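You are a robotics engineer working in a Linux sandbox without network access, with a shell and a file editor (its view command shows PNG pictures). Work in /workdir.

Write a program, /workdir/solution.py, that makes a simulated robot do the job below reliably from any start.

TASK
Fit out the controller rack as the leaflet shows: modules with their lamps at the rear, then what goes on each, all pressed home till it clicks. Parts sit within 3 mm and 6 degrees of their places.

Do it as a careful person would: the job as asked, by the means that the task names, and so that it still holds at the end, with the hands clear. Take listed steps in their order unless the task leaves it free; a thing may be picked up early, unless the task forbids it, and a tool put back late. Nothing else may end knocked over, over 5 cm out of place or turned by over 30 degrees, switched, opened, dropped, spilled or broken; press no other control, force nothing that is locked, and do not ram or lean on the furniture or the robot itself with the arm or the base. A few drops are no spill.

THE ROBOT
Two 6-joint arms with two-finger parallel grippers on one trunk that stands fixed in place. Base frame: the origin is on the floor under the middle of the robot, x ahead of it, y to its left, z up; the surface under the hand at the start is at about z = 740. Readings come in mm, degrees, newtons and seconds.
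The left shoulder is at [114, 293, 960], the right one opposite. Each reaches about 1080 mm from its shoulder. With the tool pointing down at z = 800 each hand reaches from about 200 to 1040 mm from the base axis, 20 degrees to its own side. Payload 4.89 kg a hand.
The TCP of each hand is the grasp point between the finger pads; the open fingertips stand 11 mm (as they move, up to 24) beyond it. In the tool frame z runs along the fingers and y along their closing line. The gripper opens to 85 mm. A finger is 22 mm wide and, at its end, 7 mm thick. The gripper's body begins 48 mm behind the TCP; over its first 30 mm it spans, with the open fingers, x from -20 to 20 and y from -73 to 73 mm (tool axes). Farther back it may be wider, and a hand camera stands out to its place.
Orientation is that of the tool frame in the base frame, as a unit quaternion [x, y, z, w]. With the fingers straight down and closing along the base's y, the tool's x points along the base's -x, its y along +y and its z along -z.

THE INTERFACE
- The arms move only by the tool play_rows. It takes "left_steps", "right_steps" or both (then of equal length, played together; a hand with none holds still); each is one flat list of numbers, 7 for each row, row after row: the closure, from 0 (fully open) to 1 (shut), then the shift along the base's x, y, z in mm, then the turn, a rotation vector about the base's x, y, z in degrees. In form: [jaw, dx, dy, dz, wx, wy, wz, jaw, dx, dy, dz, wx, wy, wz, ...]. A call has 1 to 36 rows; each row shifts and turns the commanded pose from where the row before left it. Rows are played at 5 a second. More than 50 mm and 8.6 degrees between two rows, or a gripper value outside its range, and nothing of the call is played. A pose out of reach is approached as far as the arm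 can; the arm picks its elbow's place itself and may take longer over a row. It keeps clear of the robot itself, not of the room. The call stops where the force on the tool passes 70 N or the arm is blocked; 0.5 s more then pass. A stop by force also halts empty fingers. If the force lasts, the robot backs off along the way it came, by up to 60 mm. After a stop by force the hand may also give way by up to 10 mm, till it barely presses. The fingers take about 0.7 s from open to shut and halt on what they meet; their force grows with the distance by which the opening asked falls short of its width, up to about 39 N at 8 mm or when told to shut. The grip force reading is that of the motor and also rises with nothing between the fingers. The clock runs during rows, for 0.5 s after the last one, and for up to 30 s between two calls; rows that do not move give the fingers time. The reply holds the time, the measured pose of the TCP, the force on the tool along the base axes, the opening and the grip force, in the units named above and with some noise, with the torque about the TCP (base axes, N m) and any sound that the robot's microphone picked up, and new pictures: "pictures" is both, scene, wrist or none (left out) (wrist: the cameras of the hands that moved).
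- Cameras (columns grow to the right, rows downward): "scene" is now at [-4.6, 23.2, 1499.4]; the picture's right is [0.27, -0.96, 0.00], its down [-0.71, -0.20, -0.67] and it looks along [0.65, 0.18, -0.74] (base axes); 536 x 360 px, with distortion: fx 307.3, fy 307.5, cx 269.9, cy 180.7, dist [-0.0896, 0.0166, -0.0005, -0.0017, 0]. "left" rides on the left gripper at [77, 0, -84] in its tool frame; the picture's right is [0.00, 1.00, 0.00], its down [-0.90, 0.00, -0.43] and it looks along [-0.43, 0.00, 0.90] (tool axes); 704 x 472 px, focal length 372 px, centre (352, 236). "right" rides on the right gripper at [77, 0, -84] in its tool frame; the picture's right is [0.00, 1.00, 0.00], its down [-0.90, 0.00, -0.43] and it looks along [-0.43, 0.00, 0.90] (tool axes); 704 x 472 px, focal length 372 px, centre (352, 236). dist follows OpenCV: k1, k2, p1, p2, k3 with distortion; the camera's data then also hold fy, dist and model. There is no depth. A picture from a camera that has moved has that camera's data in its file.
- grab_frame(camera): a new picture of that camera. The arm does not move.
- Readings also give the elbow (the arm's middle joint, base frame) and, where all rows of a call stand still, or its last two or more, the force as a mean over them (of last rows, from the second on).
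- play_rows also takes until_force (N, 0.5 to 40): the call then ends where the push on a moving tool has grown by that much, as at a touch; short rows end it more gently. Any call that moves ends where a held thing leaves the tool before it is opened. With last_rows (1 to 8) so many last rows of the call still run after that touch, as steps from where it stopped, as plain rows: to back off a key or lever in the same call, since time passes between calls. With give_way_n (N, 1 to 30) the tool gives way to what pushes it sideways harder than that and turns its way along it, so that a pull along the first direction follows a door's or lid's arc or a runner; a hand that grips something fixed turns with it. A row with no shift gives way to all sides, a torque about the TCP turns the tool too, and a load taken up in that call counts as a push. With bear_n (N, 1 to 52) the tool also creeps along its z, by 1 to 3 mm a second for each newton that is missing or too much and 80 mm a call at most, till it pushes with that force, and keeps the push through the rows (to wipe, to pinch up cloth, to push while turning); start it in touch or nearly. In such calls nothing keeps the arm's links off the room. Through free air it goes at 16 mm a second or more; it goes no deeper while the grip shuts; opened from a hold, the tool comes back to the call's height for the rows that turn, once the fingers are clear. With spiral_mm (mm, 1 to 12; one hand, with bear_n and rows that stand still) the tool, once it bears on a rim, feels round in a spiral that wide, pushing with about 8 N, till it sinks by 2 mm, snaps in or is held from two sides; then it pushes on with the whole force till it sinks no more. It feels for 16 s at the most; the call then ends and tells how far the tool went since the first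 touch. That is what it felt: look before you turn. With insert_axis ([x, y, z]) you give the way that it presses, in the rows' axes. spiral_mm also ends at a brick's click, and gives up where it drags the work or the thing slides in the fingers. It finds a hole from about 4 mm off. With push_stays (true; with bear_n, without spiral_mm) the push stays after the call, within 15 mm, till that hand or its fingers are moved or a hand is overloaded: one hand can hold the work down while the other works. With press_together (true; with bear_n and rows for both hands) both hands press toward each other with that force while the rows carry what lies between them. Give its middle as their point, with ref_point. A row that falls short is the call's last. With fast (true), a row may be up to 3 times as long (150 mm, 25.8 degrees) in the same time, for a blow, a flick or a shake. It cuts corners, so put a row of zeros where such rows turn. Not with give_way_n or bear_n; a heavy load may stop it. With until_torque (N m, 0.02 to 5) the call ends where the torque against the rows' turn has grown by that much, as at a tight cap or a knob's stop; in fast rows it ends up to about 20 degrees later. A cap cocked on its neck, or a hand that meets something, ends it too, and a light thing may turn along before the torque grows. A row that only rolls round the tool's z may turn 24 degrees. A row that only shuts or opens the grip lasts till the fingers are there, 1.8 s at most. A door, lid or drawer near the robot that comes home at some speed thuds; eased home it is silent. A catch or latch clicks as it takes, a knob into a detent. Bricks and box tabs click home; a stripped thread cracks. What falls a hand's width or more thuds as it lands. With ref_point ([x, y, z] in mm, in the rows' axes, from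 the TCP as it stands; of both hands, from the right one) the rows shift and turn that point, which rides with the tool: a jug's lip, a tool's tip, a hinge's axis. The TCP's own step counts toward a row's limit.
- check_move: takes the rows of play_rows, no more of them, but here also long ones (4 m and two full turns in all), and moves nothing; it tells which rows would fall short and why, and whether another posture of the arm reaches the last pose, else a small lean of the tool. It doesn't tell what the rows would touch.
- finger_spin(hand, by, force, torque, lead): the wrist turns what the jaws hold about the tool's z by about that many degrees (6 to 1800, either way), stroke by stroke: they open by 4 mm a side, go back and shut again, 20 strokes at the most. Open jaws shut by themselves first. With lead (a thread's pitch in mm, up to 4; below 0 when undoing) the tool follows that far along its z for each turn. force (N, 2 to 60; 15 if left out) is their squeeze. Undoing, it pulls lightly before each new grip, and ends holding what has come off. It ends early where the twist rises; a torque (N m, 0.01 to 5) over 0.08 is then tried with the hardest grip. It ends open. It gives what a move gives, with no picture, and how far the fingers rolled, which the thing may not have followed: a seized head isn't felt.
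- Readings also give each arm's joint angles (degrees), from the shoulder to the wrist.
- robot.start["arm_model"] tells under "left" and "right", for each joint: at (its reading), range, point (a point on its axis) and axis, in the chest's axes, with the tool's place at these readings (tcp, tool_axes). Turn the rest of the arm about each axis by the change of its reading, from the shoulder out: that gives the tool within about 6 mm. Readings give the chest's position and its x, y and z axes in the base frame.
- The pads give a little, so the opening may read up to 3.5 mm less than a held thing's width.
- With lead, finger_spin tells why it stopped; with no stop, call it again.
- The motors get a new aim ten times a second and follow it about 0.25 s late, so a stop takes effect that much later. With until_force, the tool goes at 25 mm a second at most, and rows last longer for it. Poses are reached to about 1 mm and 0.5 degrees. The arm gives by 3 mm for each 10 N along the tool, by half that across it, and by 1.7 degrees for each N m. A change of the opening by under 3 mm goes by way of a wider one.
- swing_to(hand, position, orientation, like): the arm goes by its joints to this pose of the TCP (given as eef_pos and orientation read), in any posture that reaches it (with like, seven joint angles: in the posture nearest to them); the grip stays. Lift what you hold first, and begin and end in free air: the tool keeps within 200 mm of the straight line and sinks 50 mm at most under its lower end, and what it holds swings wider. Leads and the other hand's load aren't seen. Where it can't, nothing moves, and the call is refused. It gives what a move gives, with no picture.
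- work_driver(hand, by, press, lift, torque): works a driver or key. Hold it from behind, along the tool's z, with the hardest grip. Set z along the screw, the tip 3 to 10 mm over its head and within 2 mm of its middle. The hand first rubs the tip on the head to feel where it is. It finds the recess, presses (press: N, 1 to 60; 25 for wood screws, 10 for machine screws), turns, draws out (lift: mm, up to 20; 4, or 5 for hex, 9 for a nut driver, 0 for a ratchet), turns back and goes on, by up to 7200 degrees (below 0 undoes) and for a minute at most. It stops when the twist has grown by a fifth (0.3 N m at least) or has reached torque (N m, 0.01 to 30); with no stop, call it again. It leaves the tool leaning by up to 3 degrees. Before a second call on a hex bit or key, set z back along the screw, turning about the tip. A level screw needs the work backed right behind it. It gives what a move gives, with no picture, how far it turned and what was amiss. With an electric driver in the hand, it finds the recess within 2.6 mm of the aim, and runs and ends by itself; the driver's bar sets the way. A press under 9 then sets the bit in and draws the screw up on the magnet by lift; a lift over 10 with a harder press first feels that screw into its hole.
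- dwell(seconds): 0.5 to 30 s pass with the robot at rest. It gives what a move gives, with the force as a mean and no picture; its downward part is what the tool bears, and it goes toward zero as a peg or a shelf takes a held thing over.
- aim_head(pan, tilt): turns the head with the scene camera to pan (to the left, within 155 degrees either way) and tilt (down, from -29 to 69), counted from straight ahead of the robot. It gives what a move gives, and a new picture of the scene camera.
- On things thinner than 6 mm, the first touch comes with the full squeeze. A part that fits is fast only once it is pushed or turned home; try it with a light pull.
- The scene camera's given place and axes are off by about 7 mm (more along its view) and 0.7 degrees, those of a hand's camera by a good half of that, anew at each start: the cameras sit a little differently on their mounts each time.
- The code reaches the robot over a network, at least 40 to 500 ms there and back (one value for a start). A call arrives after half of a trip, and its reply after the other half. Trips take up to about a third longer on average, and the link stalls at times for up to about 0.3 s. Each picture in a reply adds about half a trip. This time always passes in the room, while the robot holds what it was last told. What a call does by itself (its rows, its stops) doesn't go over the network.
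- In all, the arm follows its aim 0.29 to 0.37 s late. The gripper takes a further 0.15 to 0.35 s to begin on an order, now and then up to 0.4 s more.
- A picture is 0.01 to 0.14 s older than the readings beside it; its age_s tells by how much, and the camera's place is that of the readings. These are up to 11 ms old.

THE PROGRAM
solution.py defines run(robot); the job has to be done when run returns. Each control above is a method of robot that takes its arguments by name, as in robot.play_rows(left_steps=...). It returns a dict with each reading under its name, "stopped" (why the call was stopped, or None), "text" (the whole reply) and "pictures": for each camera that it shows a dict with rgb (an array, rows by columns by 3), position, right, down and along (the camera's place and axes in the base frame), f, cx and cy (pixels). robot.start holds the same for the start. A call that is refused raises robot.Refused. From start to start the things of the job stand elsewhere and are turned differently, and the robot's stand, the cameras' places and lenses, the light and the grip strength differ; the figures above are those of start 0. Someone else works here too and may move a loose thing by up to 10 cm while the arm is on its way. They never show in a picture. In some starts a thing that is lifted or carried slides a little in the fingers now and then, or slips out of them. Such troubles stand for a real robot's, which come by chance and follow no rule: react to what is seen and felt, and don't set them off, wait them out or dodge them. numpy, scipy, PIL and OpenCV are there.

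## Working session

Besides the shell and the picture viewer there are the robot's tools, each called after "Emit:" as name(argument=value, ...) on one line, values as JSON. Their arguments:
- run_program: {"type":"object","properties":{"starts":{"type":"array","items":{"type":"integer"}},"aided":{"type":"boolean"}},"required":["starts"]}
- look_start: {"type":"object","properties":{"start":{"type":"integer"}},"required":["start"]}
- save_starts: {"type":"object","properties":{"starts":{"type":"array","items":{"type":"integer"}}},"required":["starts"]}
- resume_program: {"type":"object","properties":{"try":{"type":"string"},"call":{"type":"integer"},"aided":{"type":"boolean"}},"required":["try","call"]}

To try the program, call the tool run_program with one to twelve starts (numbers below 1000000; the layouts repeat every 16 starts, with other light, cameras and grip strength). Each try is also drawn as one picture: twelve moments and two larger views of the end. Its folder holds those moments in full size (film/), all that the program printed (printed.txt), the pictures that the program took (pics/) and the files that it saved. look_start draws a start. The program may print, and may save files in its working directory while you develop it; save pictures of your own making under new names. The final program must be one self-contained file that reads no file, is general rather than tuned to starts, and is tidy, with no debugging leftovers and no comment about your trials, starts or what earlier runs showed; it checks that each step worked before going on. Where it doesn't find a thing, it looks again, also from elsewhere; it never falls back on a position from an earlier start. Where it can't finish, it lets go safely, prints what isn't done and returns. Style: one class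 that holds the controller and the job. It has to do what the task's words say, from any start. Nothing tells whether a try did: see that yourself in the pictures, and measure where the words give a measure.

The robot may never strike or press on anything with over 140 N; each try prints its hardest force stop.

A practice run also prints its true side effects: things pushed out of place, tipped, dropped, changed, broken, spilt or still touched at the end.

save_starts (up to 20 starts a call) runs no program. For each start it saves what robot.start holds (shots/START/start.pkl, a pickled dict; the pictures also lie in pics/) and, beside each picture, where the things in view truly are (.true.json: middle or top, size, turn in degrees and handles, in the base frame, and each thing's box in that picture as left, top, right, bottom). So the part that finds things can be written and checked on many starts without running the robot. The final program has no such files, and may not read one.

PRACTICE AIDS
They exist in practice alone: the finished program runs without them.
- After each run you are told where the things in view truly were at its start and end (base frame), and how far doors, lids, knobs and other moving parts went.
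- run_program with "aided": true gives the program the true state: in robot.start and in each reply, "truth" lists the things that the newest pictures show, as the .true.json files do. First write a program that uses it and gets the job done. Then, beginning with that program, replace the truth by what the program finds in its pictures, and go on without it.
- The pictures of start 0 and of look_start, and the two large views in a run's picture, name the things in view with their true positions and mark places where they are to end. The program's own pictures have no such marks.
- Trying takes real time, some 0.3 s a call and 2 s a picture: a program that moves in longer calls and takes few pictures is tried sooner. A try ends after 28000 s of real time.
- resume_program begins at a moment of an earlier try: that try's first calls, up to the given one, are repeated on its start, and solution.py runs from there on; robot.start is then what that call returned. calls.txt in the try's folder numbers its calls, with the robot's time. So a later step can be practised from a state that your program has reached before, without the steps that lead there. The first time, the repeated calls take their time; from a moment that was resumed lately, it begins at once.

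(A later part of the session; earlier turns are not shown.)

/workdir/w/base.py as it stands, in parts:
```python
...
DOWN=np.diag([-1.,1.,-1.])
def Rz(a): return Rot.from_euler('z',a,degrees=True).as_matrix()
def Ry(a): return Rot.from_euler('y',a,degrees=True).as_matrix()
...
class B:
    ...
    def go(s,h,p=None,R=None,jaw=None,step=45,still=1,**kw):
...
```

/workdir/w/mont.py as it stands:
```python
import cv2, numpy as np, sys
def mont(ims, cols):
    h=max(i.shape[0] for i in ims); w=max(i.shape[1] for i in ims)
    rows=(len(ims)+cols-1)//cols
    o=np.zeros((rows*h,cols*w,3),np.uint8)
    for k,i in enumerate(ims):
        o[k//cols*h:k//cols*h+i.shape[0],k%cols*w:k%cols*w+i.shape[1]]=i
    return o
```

View /workdir/runs/002_start0/film.png

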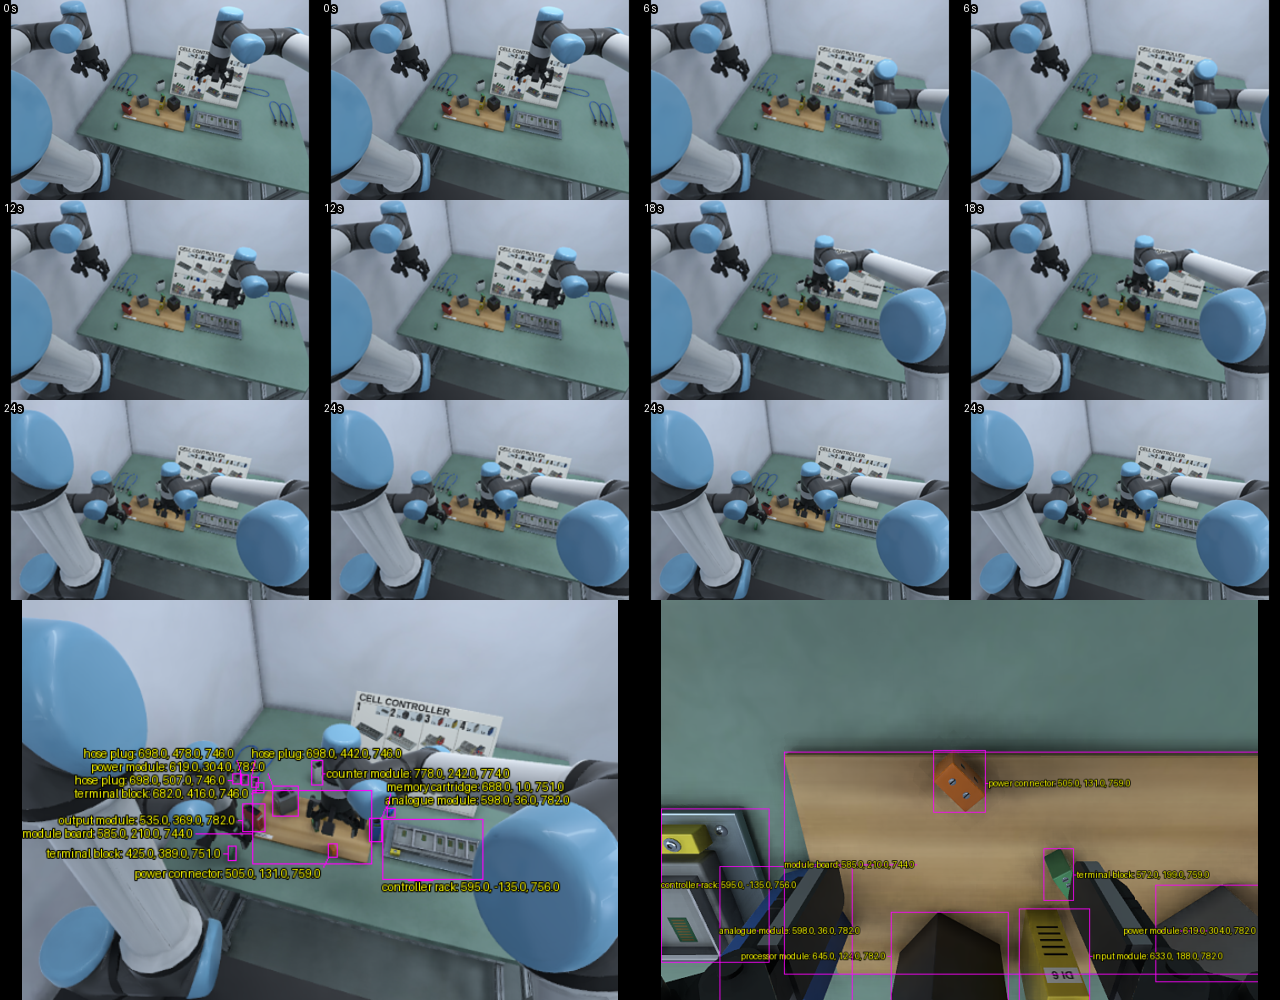

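```bash
cd /workdir/w; python3 -c "
from mont import *
import glob
fs=sorted(glob.glob('../runs/002_start0/pics/0*_*t.png'))[2:]
ims=[cv2.rotate(cv2.imread(f),cv2.ROTATE_180) for f in fs]
cv2.imwrite('a.png',cv2.resize(ims[0],None,fx=2,fy=2,interpolation=cv2.INTER_CUBIC))
cv2.imwrite('b.png',mont(ims[1:5],2))
cv2.imwrite('c.png',mont(ims[5:9],2))
cv2.imwrite('d.png',mont(ims[9:],2))
"
```

```text
(no output)
```

View /workdir/w/a.png

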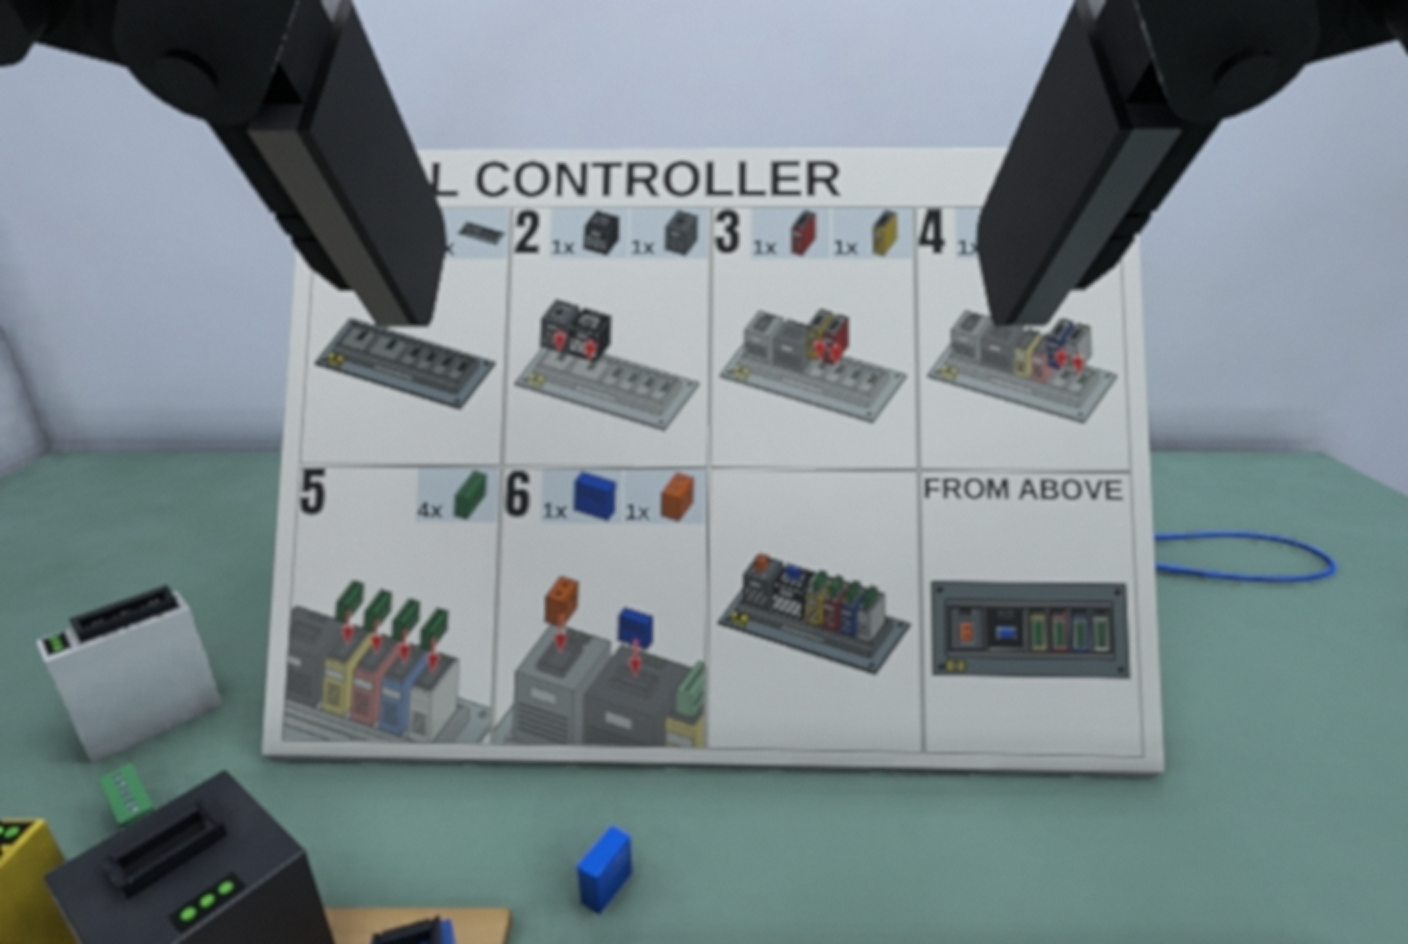

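View /workdir/w/b.png

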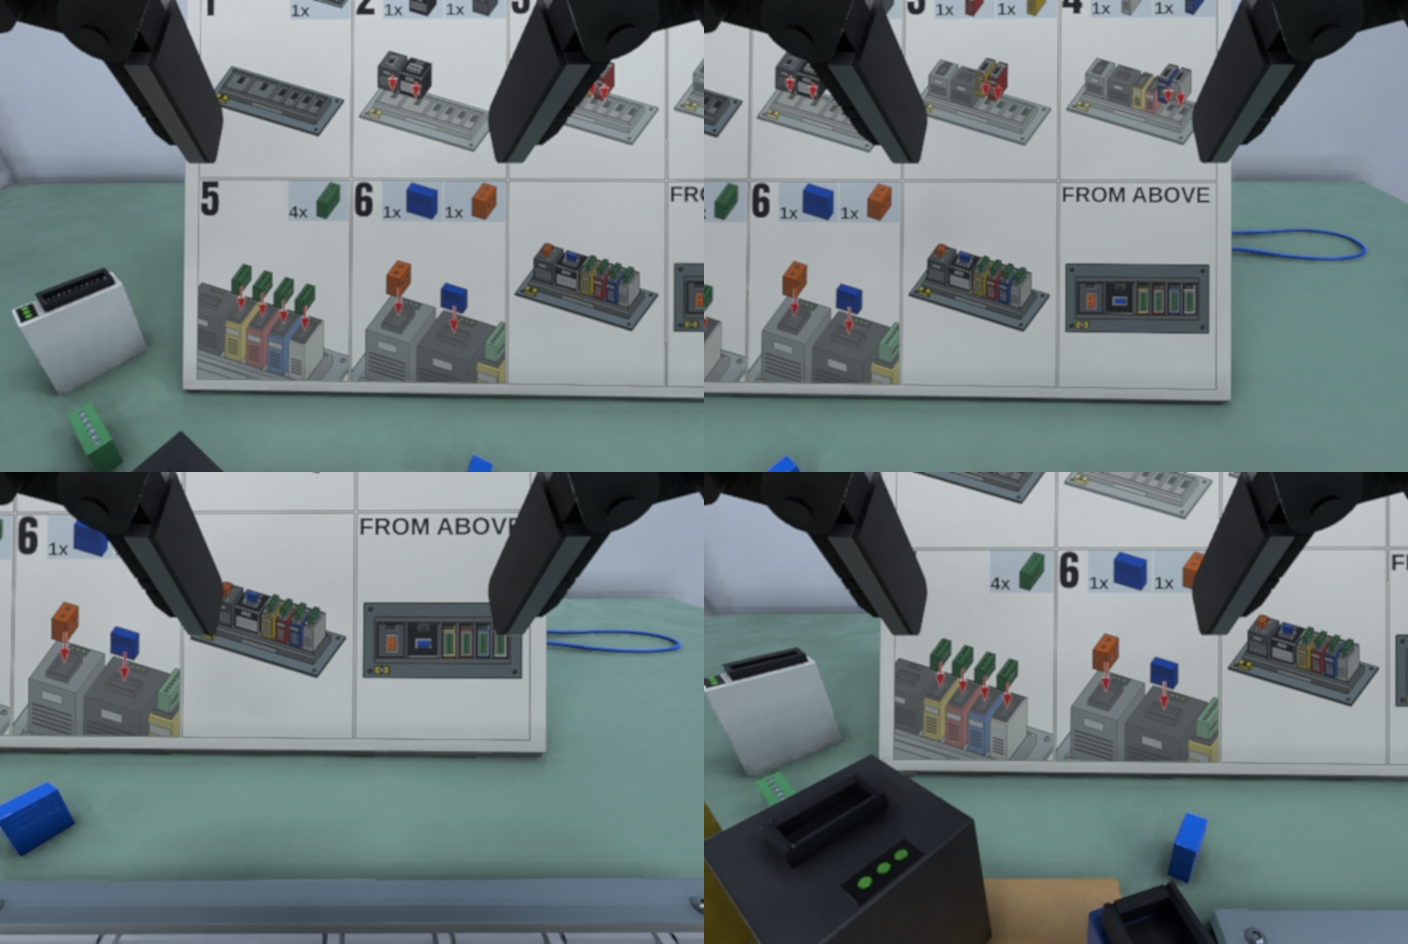

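View /workdir/w/c.png

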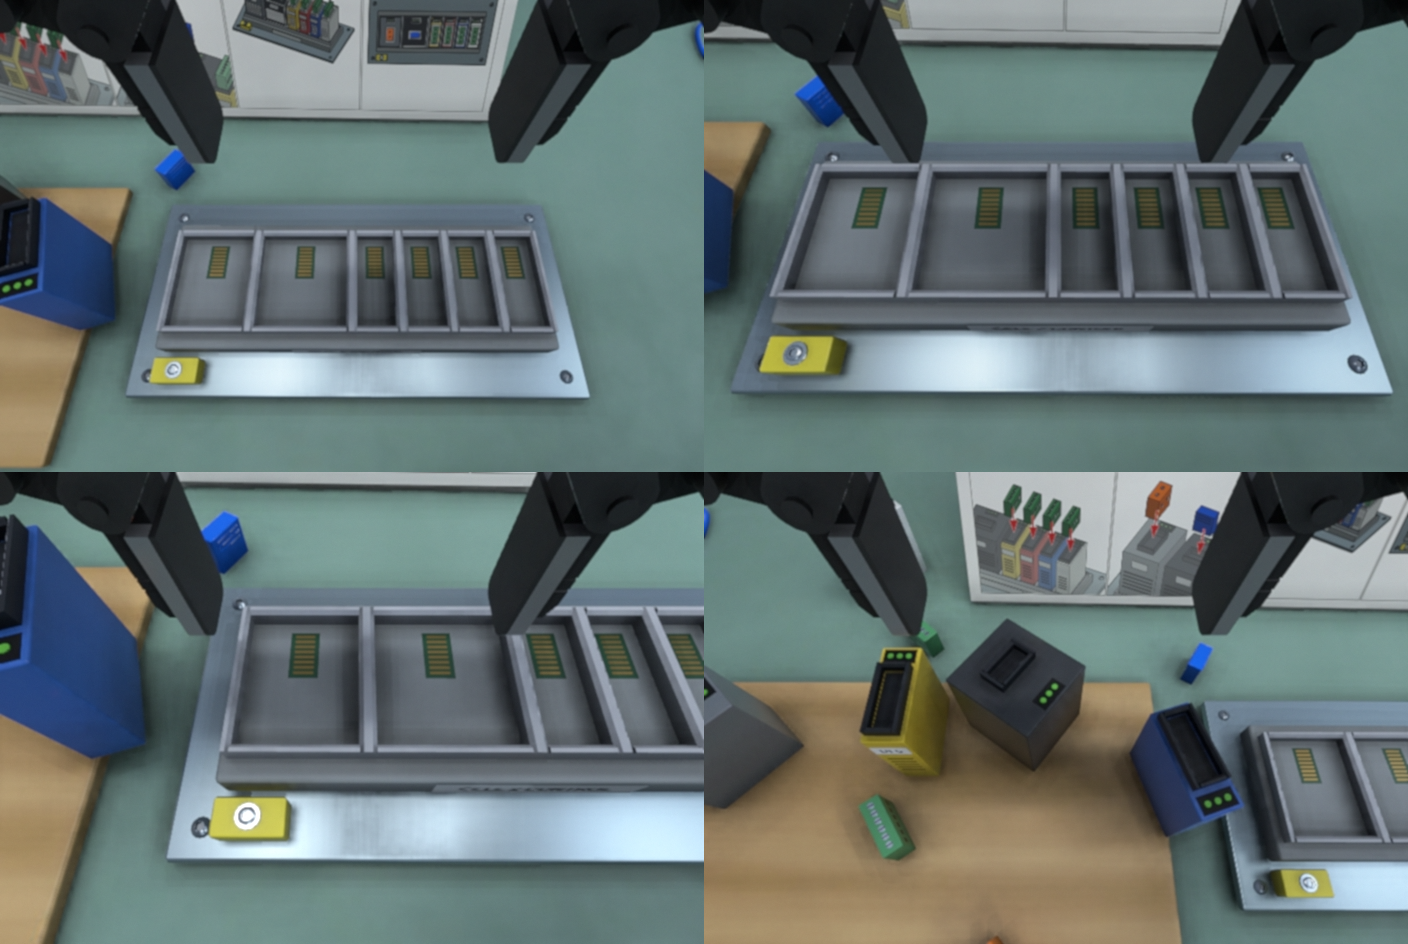

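View /workdir/w/d.png

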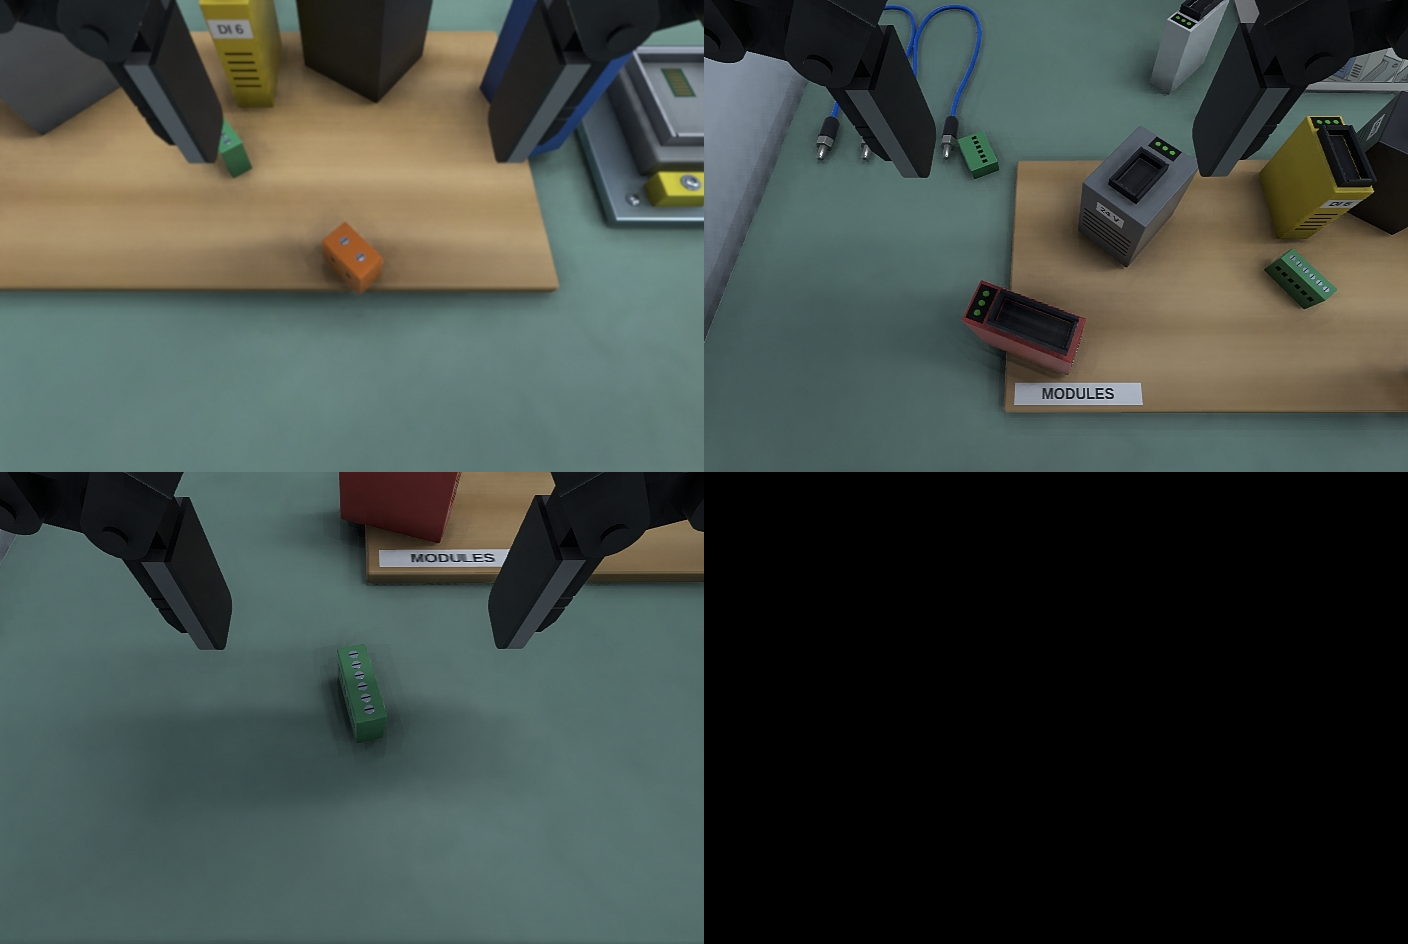

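```bash
cd /workdir/w; python3 -c "
from mont import *
import pickle
for c in ['right','left']:
    ims=[cv2.resize(cv2.rotate(cv2.imread(f'../shots/{s}/pics/000_{c}.png'),cv2.ROTATE_180),None,fx=.7,fy=.7,interpolation=cv2.INTER_AREA) for s in range(16)]
    cv2.imwrite(c+'.png',mont(ims,4))
for s in range(16):
    d=pickle.load(open(f'../shots/{s}/start.pkl','rb'))
    print(s,[(c,p['f'],p['cx'],p['cy'],p.get('dist'),p['rgb'].shape[:2]) for c,p in d['pictures'].items() if c!='scene'],d['left_eef_pos'],d['right_eef_pos'],d['chest position'],d['head pan, tilt'], d['pictures']['scene']['position'])
"; python3 -c "import torch" ; pip list 2>/dev/null | head -50; which gcc g++
```

```text
0 [('right', 371.6, 352.0, 236.0, None, (472, 704)), ('left', 371.6, 352.0, 236.0, None, (472, 704))] [466.5, 448.1, 1047.1] [559.3, -37.8, 1044.8] [-0.1, 0.1, 959.9] [15.9, 47.6] [  -4.6   23.2 1499.4]
1 [('right', 371.6, 352.0, 236.0, None, (472, 704)), ('left', 371.6, 352.0, 236.0, None, (472, 704))] [465.4, 449.4, 1037.6] [554.6, -80.1, 1090.3] [0.0, -0.2, 960.0] [15.0, 45.3] [  -2.2   22.5 1502.8]
2 [('right', 371.6, 352.0, 236.0, None, (472, 704)), ('left', 371.6, 352.0, 236.0, None, (472, 704))] [410.7, 381.4, 1049.0] [560.6, 1.8, 1014.7] [0.0, -0.1, 960.2] [16.4, 46.9] [  -4.2   24.1 1500.5]
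3 [('right', 371.6, 352.0, 236.0, None, (472, 704)), ('left', 371.6, 352.0, 236.0, None, (472, 704))] [485.2, 427.5, 994.3] [557.7, -53.5, 1016.9] [-0.0, -0.0, 960.0] [18.3, 49.6] [  -7.5   25.9 1496.5]
4 [('right', 371.6, 352.0, 236.0, None, (472, 704)), ('left', 371.6, 352.0, 236.0, None, (472, 704))] [581.2, 520.2, 1055.1] [624.4, -71.4, 990.8] [-0.2, 0.1, 960.2] [22.0, 43.2] [  -3.8   33.3 1506.1]
5 [('right', 371.6, 352.0, 236.0, None, (472, 704)), ('left', 371.6, 352.0, 236.0, None, (472, 704))] [457.8, 456.8, 986.0] [471.8, 50.6, 1077.9] [0.1, -0.0, 959.9] [17.1, 52.1] [  -9.5   23.5 1492.9]
6 [('right', 371.6, 352.0, 236.0, None, (472, 704)), ('left', 371.6, 352.0, 236.0, None, (472, 704))] [457.8, 323.5, 1081.9] [534.5, -168.4, 1067.7] [-0.1, 0.0, 960.0] [-5.8, 36.5] [   7.3   -9.5 1516.6]
7 [('right', 371.6, 352.0, 236.0, None, (472, 704)), ('left', 371.6, 352.0, 236.0, None, (472, 704))] [619.0, 304.3, 1080.1] [553.4, -89.5, 985.2] [0.1, 0.0, 960.0] [10.8, 48.9] [  -4.    15.6 1497.6]
8 [('right', 371.6, 352.0, 236.0, None, (472, 704)), ('left', 371.6, 352.0, 236.0, None, (472, 704))] [397.2, 395.6, 1062.1] [558.5, -47.0, 1053.6] [0.0, 0.0, 960.0] [17.5, 47.5] [  -5.2   25.5 1499.5]
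9 [('right', 371.6, 352.0, 236.0, None, (472, 704)), ('left', 371.6, 352.0, 236.0, None, (472, 704))] [598.6, 412.3, 1063.5] [558.8, -42.3, 994.0] [-0.1, -0.0, 960.0] [7.5, 44.9] [4.0000e-01 1.1300e+01 1.5033e+03]
10 [('right', 371.6, 352.0, 236.0, None, (472, 704)), ('left', 371.6, 352.0, 236.0, None, (472, 704))] [433.1, 355.9, 1074.4] [542.7, -139.6, 1067.3] [-0.0, 0.2, 959.9] [5.1, 48.8] [  -2.9    7.4 1497.6]
11 [('right', 371.6, 352.0, 236.0, None, (472, 704)), ('left', 371.6, 352.0, 236.0, None, (472, 704))] [417.4, 430.8, 995.8] [558.9, -42.5, 988.4] [0.0, 0.2, 960.1] [11.1, 49.8] [  -5.1   15.9 1496.2]
12 [('right', 371.6, 352.0, 236.0, None, (472, 704)), ('left', 371.6, 352.0, 236.0, None, (472, 704))] [402.3, 447.6, 1053.2] [560.5, -16.5, 1002.4] [0.0, -0.0, 959.9] [15.9, 47.4] [  -4.4   23.1 1499.6]
13 [('right', 371.6, 352.0, 236.0, None, (472, 704)), ('left', 371.6, 352.0, 236.0, None, (472, 704))] [306.9, 469.2, 1005.8] [559.9, 31.5, 1015.7] [-0.0, 0.0, 960.0] [19.6, 48.4] [  -7.    28.2 1498.2]
14 [('right', 371.6, 352.0, 236.0, None, (472, 704)), ('left', 371.6, 352.0, 236.0, None, (472, 704))] [626.0, 497.5, 1030.6] [559.3, -34.0, 1069.0] [0.0, 0.1, 959.9] [13.0, 45.7] [  -1.8   19.4 1502.2]
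15 [('right', 371.6, 352.0, 236.0, None, (472, 704)), ('left', 371.6, 352.0, 236.0, None, (472, 704))] [508.8, 427.9, 984.5] [559.8, 21.5, 1076.5] [-0.1, 0.1, 960.2] [14.8, 46.3] [  -3.1   22.  1501.2]Traceback (most recent call last):
  File "<string>", line 1, in <module>
    import torch
ModuleNotFoundError: No module named 'torch'
which: no gcc in (/usr/local/sbin:/usr/local/bin:/usr/sbin:/usr/bin:/sbin:/bin)
which: no g++ in (/usr/local/sbin:/usr/local/bin:/usr/sbin:/usr/bin:/sbin:/bin)
```

View /workdir/w/right.png

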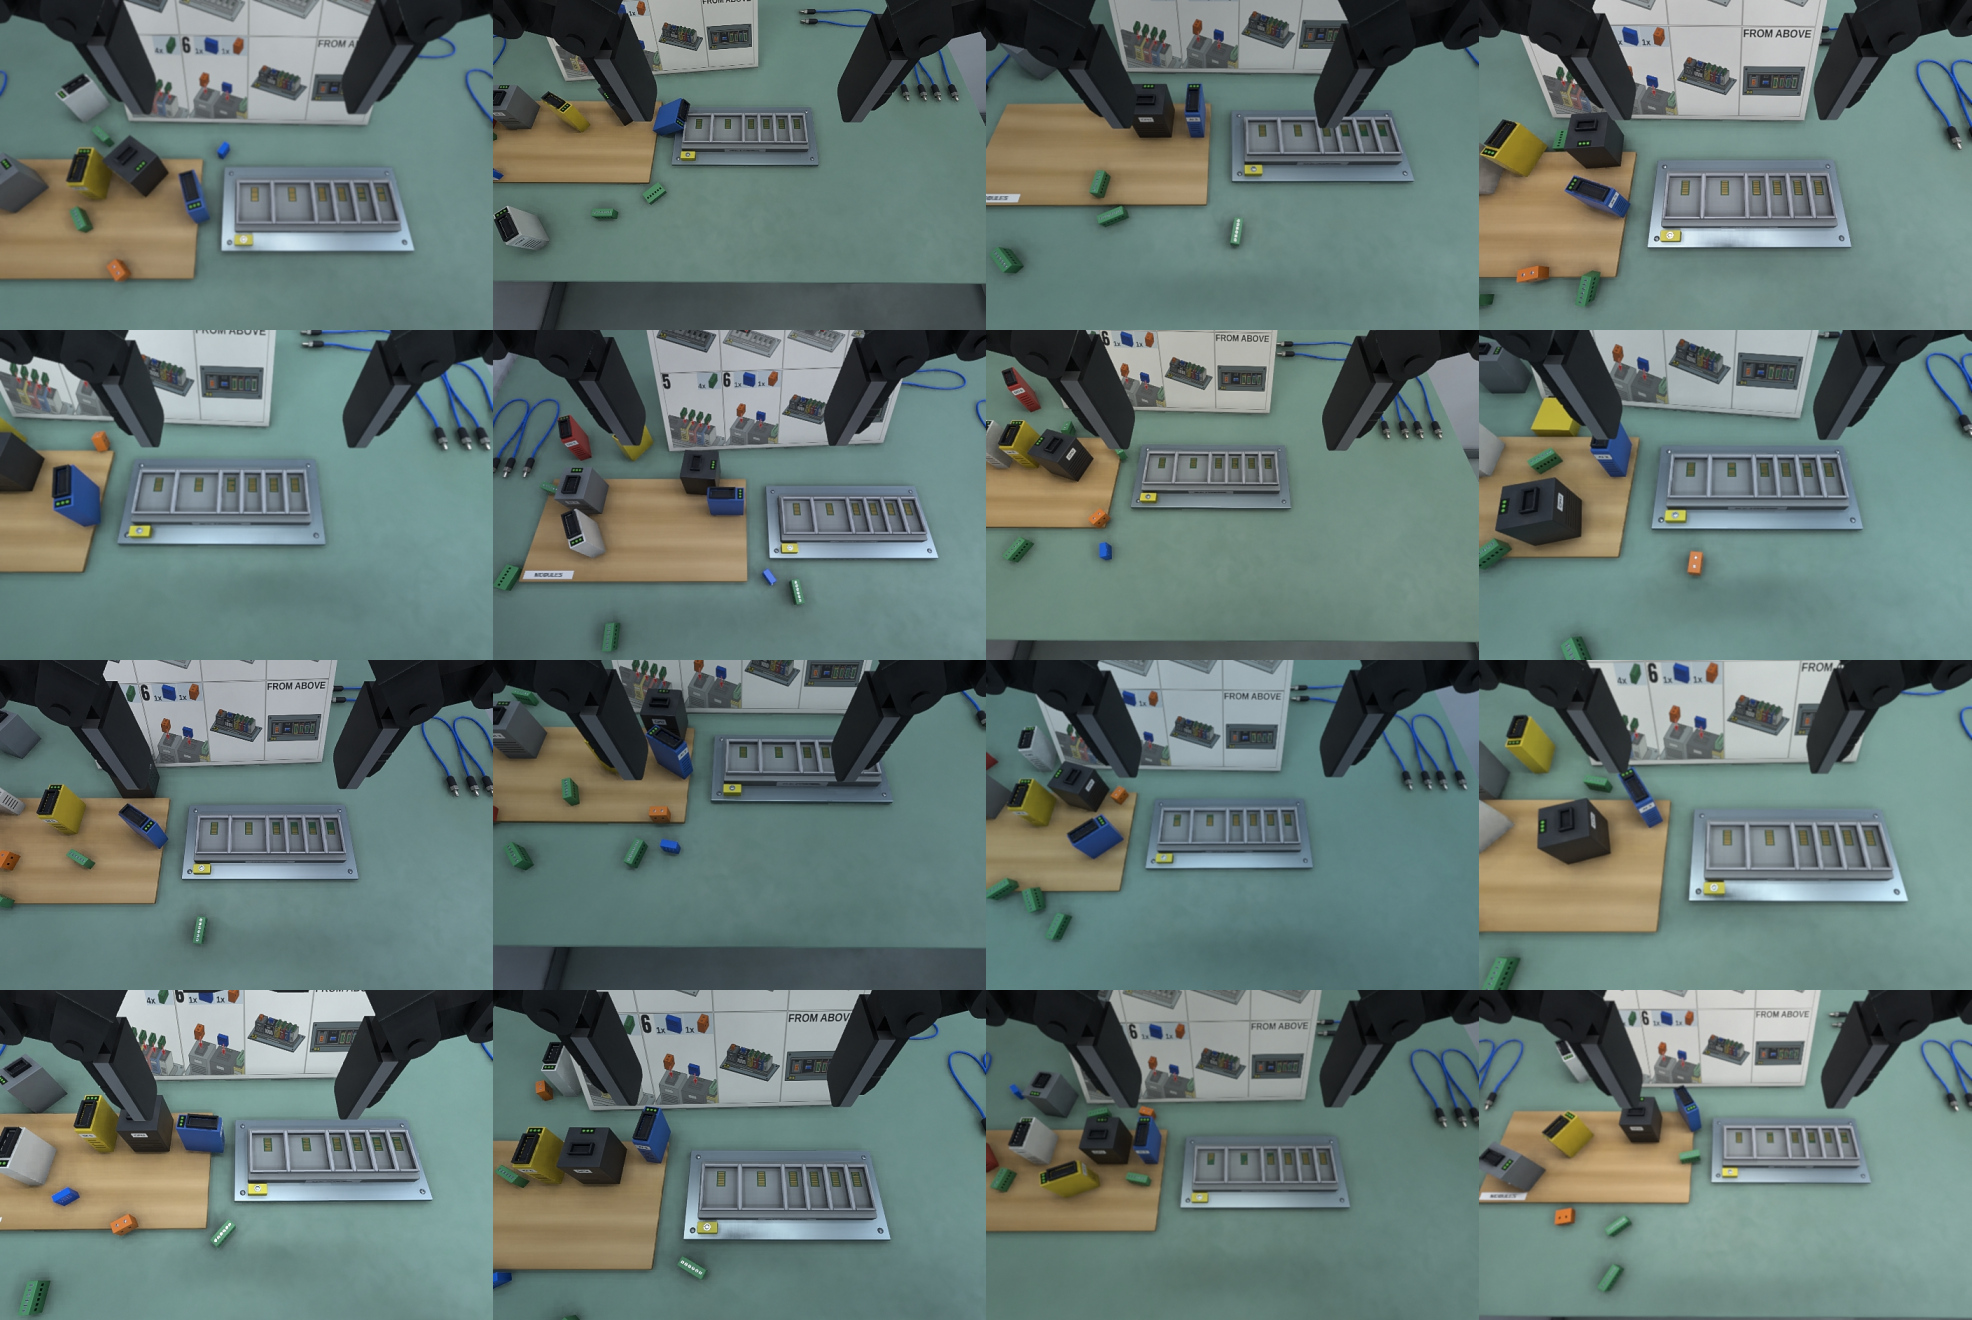

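View /workdir/w/left.png

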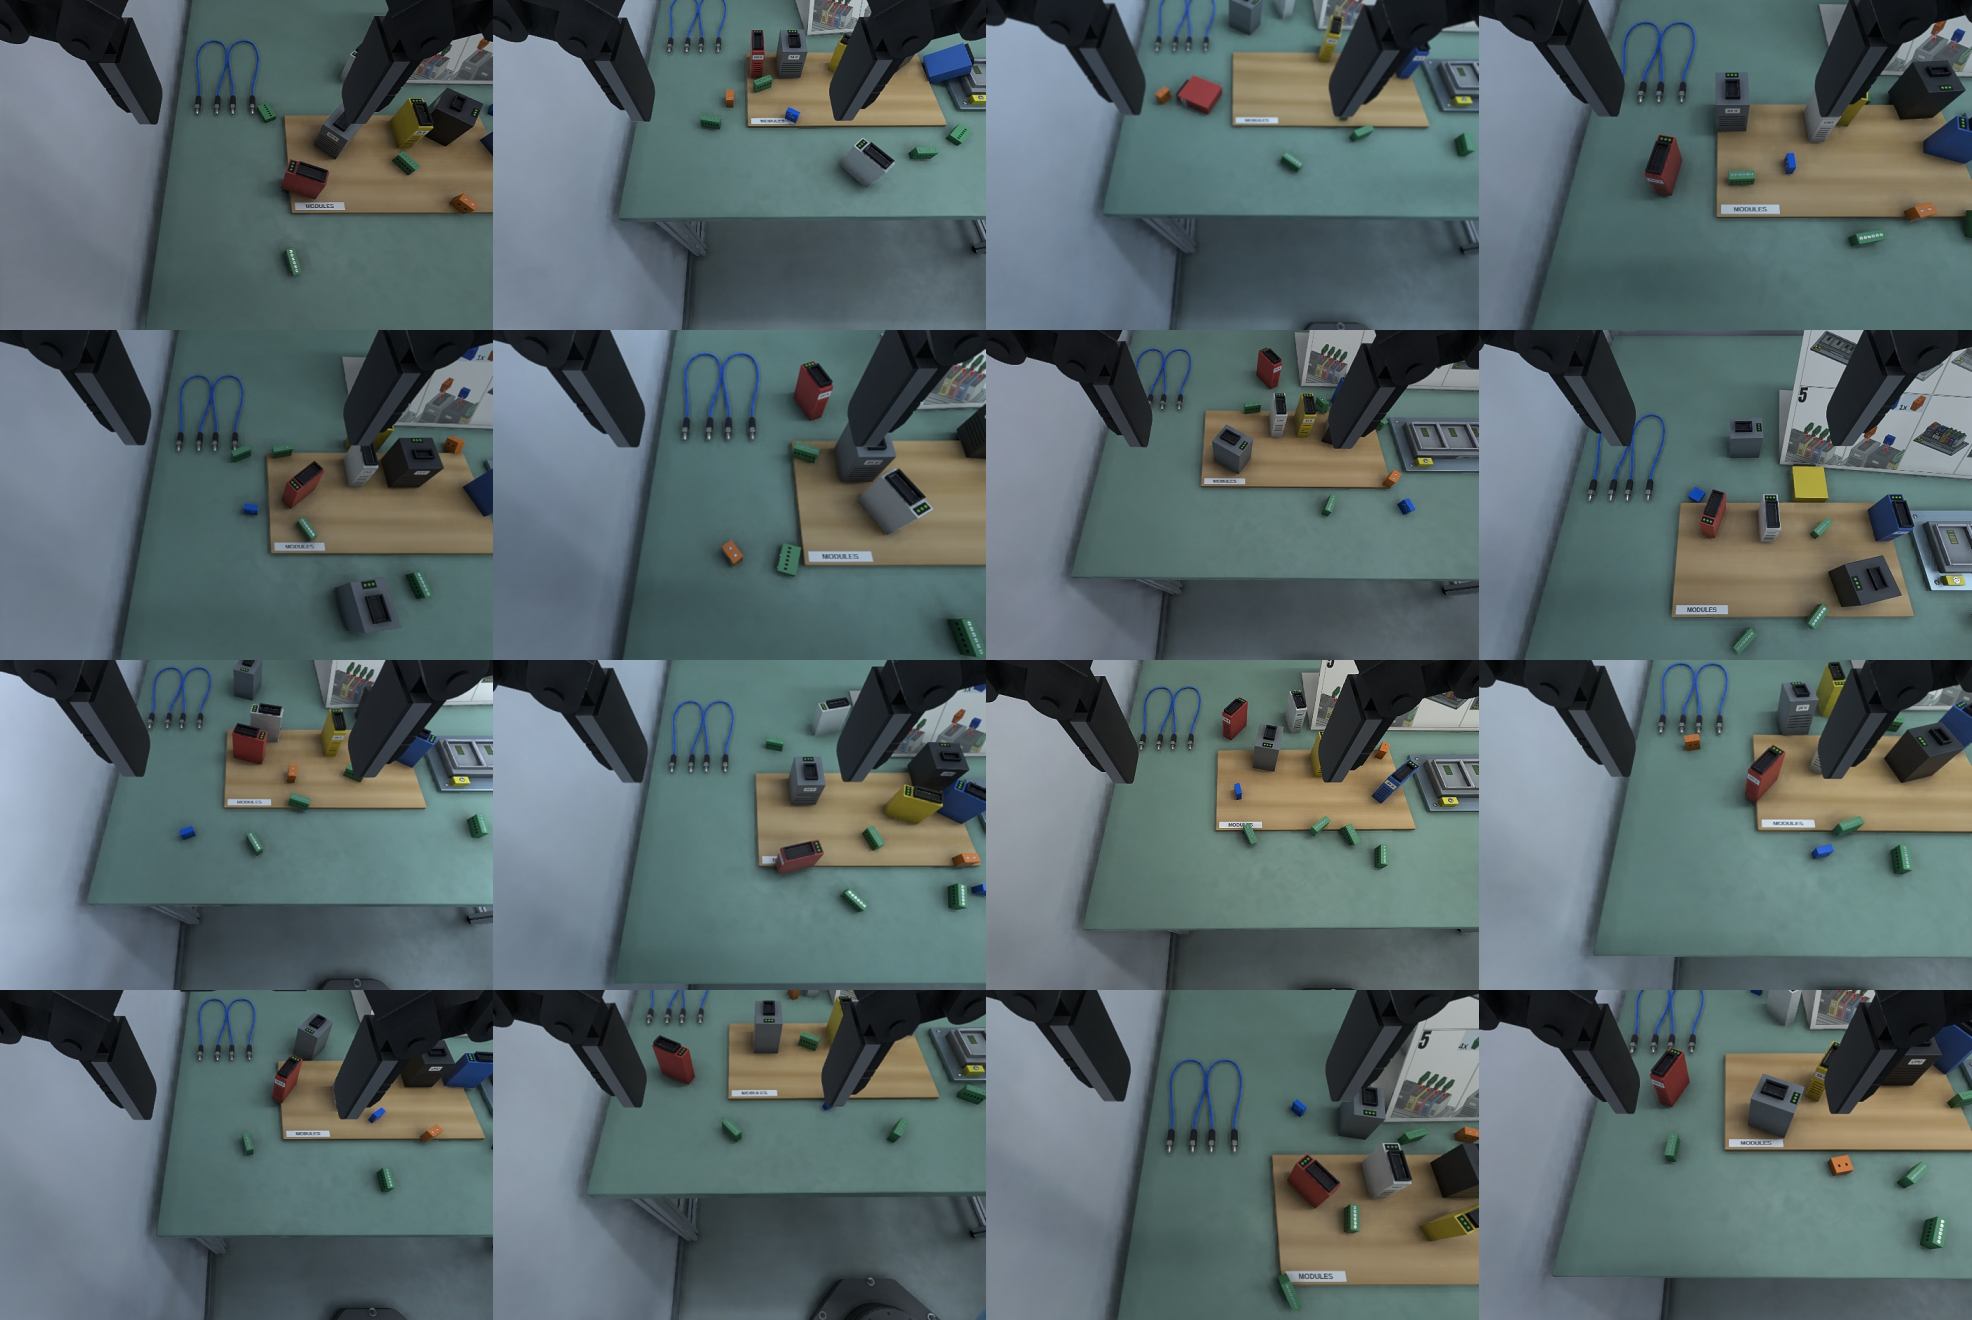

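```bash
cd /workdir; python3 -c "
import pickle,numpy as np
from scipy.spatial.transform import Rotation as Rot
for s in range(16):
    d=pickle.load(open(f'shots/{s}/start.pkl','rb'))
    o=[]
    for h in ['left','right']:
        p=d['pictures'][h]; R=Rot.from_quat(d[h+'_orientation']).as_matrix()
        o+=[np.round(R.T@(p['position']-d[h+'_eef_pos']),1),np.round(R.T@p['along'],3),np.round(R.T@p['right'],3)]
    print(s,*o)
"
cat w/base.py > solution.py; cat >> solution.py <<'E'
CAMP=np.array([77.,0,-84]); CAMZ=np.array([-0.4307,0,0.9025])
def run(robot):
    b=B(robot); log=[]
    def view(h,t,d,yaw,tilt=0):
        R=Rz(yaw)@Ry(tilt)@DOWN
        p=np.array(t)-d*R@CAMZ-R@CAMP
        r=b.go(h,p,R,pictures='wrist',still=2)
        log.append(dict(h=h,pic=r['pictures'][h],p=r[h+'_eef_pos'],q=r[h+'_orientation'],w=r[h+'_grip_width'],truth=r['truth']))
    b.go('right',[450,-450,1000])
    b.go('left',[550,200,1000])
    c=[595,-135,765]
    for yaw,tilt,d in [(0,0,220),(0,25,220),(-45,0,230),(-90,0,260),(-90,25,280),(-135,0,240),(-45,-15,260),(45,0,240),(90,0,260),(0,-25,240)]:
        view('left',c,d,yaw,tilt)
    view('left',[590,-70,765],190,0,20)
    view('left',[590,-200,765],190,0,20)
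    b.go('left',[550,0,950],DOWN)
    for t in [[645,124,816],[633,188,816],[619,304,816],[535,369,816]]:
        for yaw,tilt in [(0,15),(-80,-5),(80,-5)]:
            view('left',t,150,yaw,tilt)
    b.go('left',[450,300,950],DOWN)
    for t in [[425,389,755],[505,131,762]]:
        for yaw,tilt,d in [(0,15,160),(-80,-15,160),(70,-15,160)]:
            view('left',t,d,yaw,tilt)
        b.go('left',b.p['left']+[0,0,80])
    pickle.dump(log,open('log.pkl','wb'))
E
```

```text
0 [ 77.2  -0.5 -84.8] [-0.431  0.001  0.902] [-0.     1.    -0.001] [ 76.9  -0.2 -83.9] [-0.431  0.001  0.902] [-0.     1.    -0.002]
1 [ 77.5   0.2 -85. ] [-0.432  0.001  0.902] [-0.001  1.    -0.002] [ 77.2   0.1 -84.1] [-0.432  0.002  0.902] [ 0.     1.    -0.002]
2 [ 76.7  -0.6 -84.9] [-0.43  -0.     0.903] [-0.  1.  0.] [ 76.6  -0.2 -84.4] [-0.43  -0.001  0.903] [-0.     1.     0.001]
3 [ 77.2   0.7 -85.2] [-0.431 -0.001  0.902] [-0.001  1.     0.   ] [ 76.8   0.3 -84. ] [-0.431  0.     0.902] [-0.002  1.    -0.001]
4 [ 77.1  -0.6 -85.1] [-0.431  0.001  0.902] [ 0.001  1.    -0.001] [ 76.8  -0.3 -84.2] [-0.43   0.001  0.902] [ 0.001  1.    -0.001]
5 [ 77.    0.2 -85.1] [-0.431 -0.001  0.902] [-0.     1.     0.001] [ 77.4  -0.4 -84. ] [-0.432 -0.     0.902] [-0.001  1.    -0.   ]
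6 [ 77.5  -0.3 -85.1] [-0.43   0.002  0.902] [-0.     1.    -0.002] [ 77.   -0.5 -83.9] [-0.431  0.002  0.902] [-0.001  1.    -0.003]
7 [ 76.6   0.8 -85.2] [-0.43  -0.     0.903] [0. 1. 0.] [ 76.9   0.3 -84.2] [-0.43   0.     0.903] [-0.  1. -0.]
8 [ 77.2  -0.5 -84.8] [-0.429 -0.001  0.903] [-0.     1.     0.001] [ 76.8  -0.1 -84. ] [-0.429 -0.002  0.903] [-0.001  1.     0.002]
9 [ 76.3   0.2 -85.3] [-0.43   0.002  0.903] [-0.001  1.    -0.002] [ 76.8   0.2 -83.9] [-0.431  0.002  0.902] [-0.001  1.    -0.002]
10 [ 77.8  -0.1 -85.4] [-0.429  0.002  0.903] [ 0.001  1.    -0.002] [ 77.1  -0.2 -84. ] [-0.43   0.002  0.903] [-0.     1.    -0.002]
11 [ 77.6   0.2 -84.9] [-0.431  0.001  0.903] [-0.     1.    -0.002] [ 77.4  -0.3 -84. ] [-0.43   0.002  0.903] [-0.     1.    -0.002]
12 [ 76.7  -0.4 -85.2] [-0.43   0.001  0.903] [ 0.     1.    -0.001] [ 77.   -0.1 -84.1] [-0.431  0.001  0.902] [ 0.     1.    -0.001]
13 [ 76.3  -0.2 -85.2] [-0.431 -0.     0.902] [-0.001  1.    -0.   ] [ 76.6   0.  -84.4] [-0.43   0.     0.903] [-0.001  1.    -0.   ]
14 [ 77.2   0.3 -85.3] [-0.43  -0.     0.903] [-0.002  1.    -0.   ] [ 77.1  -0.1 -84.1] [-0.43  -0.001  0.903] [-0.003  1.     0.   ]
15 [ 77.5   0.5 -84.9] [-0.43   0.001  0.903] [-0.001  1.    -0.001] [ 77.1   0.1 -84. ] [-0.43  -0.001  0.903] [-0.002  1.    -0.   ]
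```

Emit:
run_program(starts=[0], aided=true)

```text
start 0: the program ran to its end; ended at 116 s after 36 calls; force stops 0; side effects: none; picture: runs/003_start0/film.png
truly, at the start (base frame, mm): power module middle [619.0, 304.0, 782.0], turned -132.0 degrees; processor module middle [645.0, 124.0, 782.0], turned 144.0 degrees; input module middle [633.0, 188.0, 782.0], turned -90.0 degrees; output module middle [535.0, 369.0, 782.0], turned -21.0 degrees; analogue module middle [598.0, 36.0, 782.0], turned 108.0 degrees; counter module middle [778.0, 242.0, 774.0], turned 47.0 degrees; power connector middle [505.0, 131.0, 759.0], turned -47.0 degrees; memory cartridge middle [688.0, 1.0, 751.0], turned 148.0 degrees; terminal block middle [682.0, 416.0, 746.0], turned 88.0 degrees; terminal block middle [572.0, 199.0, 759.0], turned -54.0 degrees; terminal block middle [715.0, 206.0, 751.0], turned -42.0 degrees; terminal block middle [425.0, 389.0, 751.0], turned 104.0 degrees; controller rack middle [595.0, -135.0, 756.0], turned -90.0 degrees; controller leaflet middle [843.0, -40.0, 873.0], turned -91.0 degrees; hose plug middle [698.0, 442.0, 746.0], turned 90.0 degrees; hose plug middle [698.0, 478.0, 746.0], turned -90.0 degrees
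truly, at the end (base frame, mm): power module middle [619.0, 304.0, 782.0], turned -132.0 degrees; processor module middle [645.0, 124.0, 782.0], turned 144.0 degrees; input module middle [633.0, 188.0, 782.0], turned -90.0 degrees; output module middle [535.0, 369.0, 782.0], turned -21.0 degrees; analogue module middle [598.0, 36.0, 782.0], turned 108.0 degrees; counter module middle [778.0, 242.0, 774.0], turned 47.0 degrees; power connector middle [505.0, 131.0, 759.0], turned -47.0 degrees; memory cartridge middle [688.0, 1.0, 751.0], turned 148.0 degrees; terminal block middle [682.0, 416.0, 746.0], turned 88.0 degrees; terminal block middle [572.0, 199.0, 759.0], turned -54.0 degrees; terminal block middle [425.0, 389.0, 751.0], turned 104.0 degrees; module board middle [585.0, 210.0, 744.0], turned -90.0 degrees; controller rack middle [595.0, -135.0, 756.0], turned -90.0 degrees; hose plug middle [698.0, -472.0, 746.0], turned -90.0 degrees; hose plug middle [698.0, -508.0, 746.0], turned 90.0 degrees; hose plug middle [698.0, -537.0, 746.0], turned -90.0 degrees
  0.2 ] F [-0.1, -0.1, -0.3] w 85.2 t 33.6
left at [615.1 -71.5 848.8] err [-0.3 -1.5 -0.1] [ 0.09  0.17 -0.13] F [-1.0, 0.0, 0.3] w 85.2 t 36.2
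left at [ 614.5 -202.5  848.1] err [-0.9 -2.5 -0.8] [ 0.09  0.17 -0.13] F [-0.2, -0.1, -0.3] w 85.2 t 38.1
left at [ 5.490e+02 -7.000e-01  9.493e+02] err [-1.  -0.7 -0.7] [0.11 0.11 0.  ] F [0.9, 0.2, 0.8] w 85.2 t 40.4
left at [668.7 122.8 861.3] err [-1.6 -1.2 -1.1] [ 0.1   0.17 -0.13] F [0.0, -0.3, 0.5] w 85.2 t 42.6
left at [645.8 114.8 868.6] err [-0.6 -1.4  0.3] [0.36 0.07 0.23] F [0.5, -0.8, 0.3] w 85.2 t 46.0
left at [646.5 130.8 868.3] err [ 0.1 -1.   0. ] [-0.05 -0.13  0.  ] F [-0.5, -0.1, 1.0] w 85.2 t 51.3
left at [658.6 186.3 862.6] err [ 0.3 -1.7  0.2] [-0.23  0.06  0.03] F [0.3, -0.7, 0.4] w 85.2 t 54.7
left at [633.9 178.9 868.5] err [-0.5 -1.3  0.2] [0.02 0.2  0.06] F [-1.2, -0.2, -0.4] w 85.2 t 58.0
left at [633.7 194.9 868.4] err [-0.7 -0.9  0.1] [-0.31 -0.35 -0.01] F [0.0, -0.3, 0.1] w 85.2 t 63.4
left at [643.8 302.8 862.2] err [-0.5 -1.2 -0.2] [0.06 0.17 0.45] F [0.1, -0.8, 0.1] w 85.2 t 66.7
left at [619.5 294.8 868.7] err [-0.9 -1.4  0.4] [-0.14  0.18  0.06] F [0.2, 0.2, 1.0] w 85.2 t 70.0
left at [619.6 310.6 868.4] err [-0.8 -1.2  0.1] [-0.17 -0.53  0.23] F [-0.7, 0.3, 0.2] w 85.2 t 75.3
left at [560.3 367.3 861.6] err [ 0.  -1.7 -0.8] [-0.31 -0.05  0.27] F [0.3, -0.4, -0.2] w 85.2 t 78.7
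left at [536.1 359.6 868.4] err [-0.3 -1.6  0.1] [-0.01  0.53  0.29] F [-0.4, 0.7, -0.3] w 85.2 t 82.0
left at [536.  375.3 868.5] err [-0.4 -1.5  0.2] [-0.08 -0.46  0.15] F [0.4, -0.1, -0.1] w 85.2 t 87.3
left at [450.  299.2 950.8] err [ 0.  -0.8  0.8] [-0.23  0.11  0.11] F [-0.2, 0.6, 0.6] w 85.2 t 90.5
left at [448.3 386.7 811.4] err [-0.1 -2.3  0.2] [-0.2   0.29  0.26] F [0.2, -0.5, 0.3] w 85.2 t 92.5
left at [423.1 394.9 816.2] err [-0.5 -1.8  0.8] [0.14 0.21 0.2 ] F [0.2, -0.2, -0.3] w 85.2 t 96.0
left at [421.5 380.5 815.7] err [-0.8 -1.2  0.3] [-0.31 -0.39  0.23] F [0.1, -0.2, 0.4] w 85.2 t 101.0
left at [421.8 381.  895.1] err [-0.5 -0.7 -0.3] [-0.4  -0.45  0.22] F [0.0, 0.0, -1.2] w 85.2 t 102.5
left at [526.3 129.2 818.8] err [-2.1 -1.8  0.6] [-0.18  0.17  0.37] F [0.2, 0.9, 0.7] w 85.2 t 105.6
left at [502.8 137.3 823.2] err [-0.8 -1.4  0.8] [0.14 0.21 0.2 ] F [0.5, 0.3, 0.3] w 85.2 t 109.1
left at [500.6 122.9 822.7] err [-1.7 -0.8  0.3] [-0.18 -0.59  0.38] F [0.9, 0.6, 0.5] w 85.2 t 114.1
left at [500.8 123.5 904.1] err [-1.5 -0.2  1.7] [-0.04 -0.34  0.16] F [0.1, 0.3, 0.0] w 85.2 t 115.6
```

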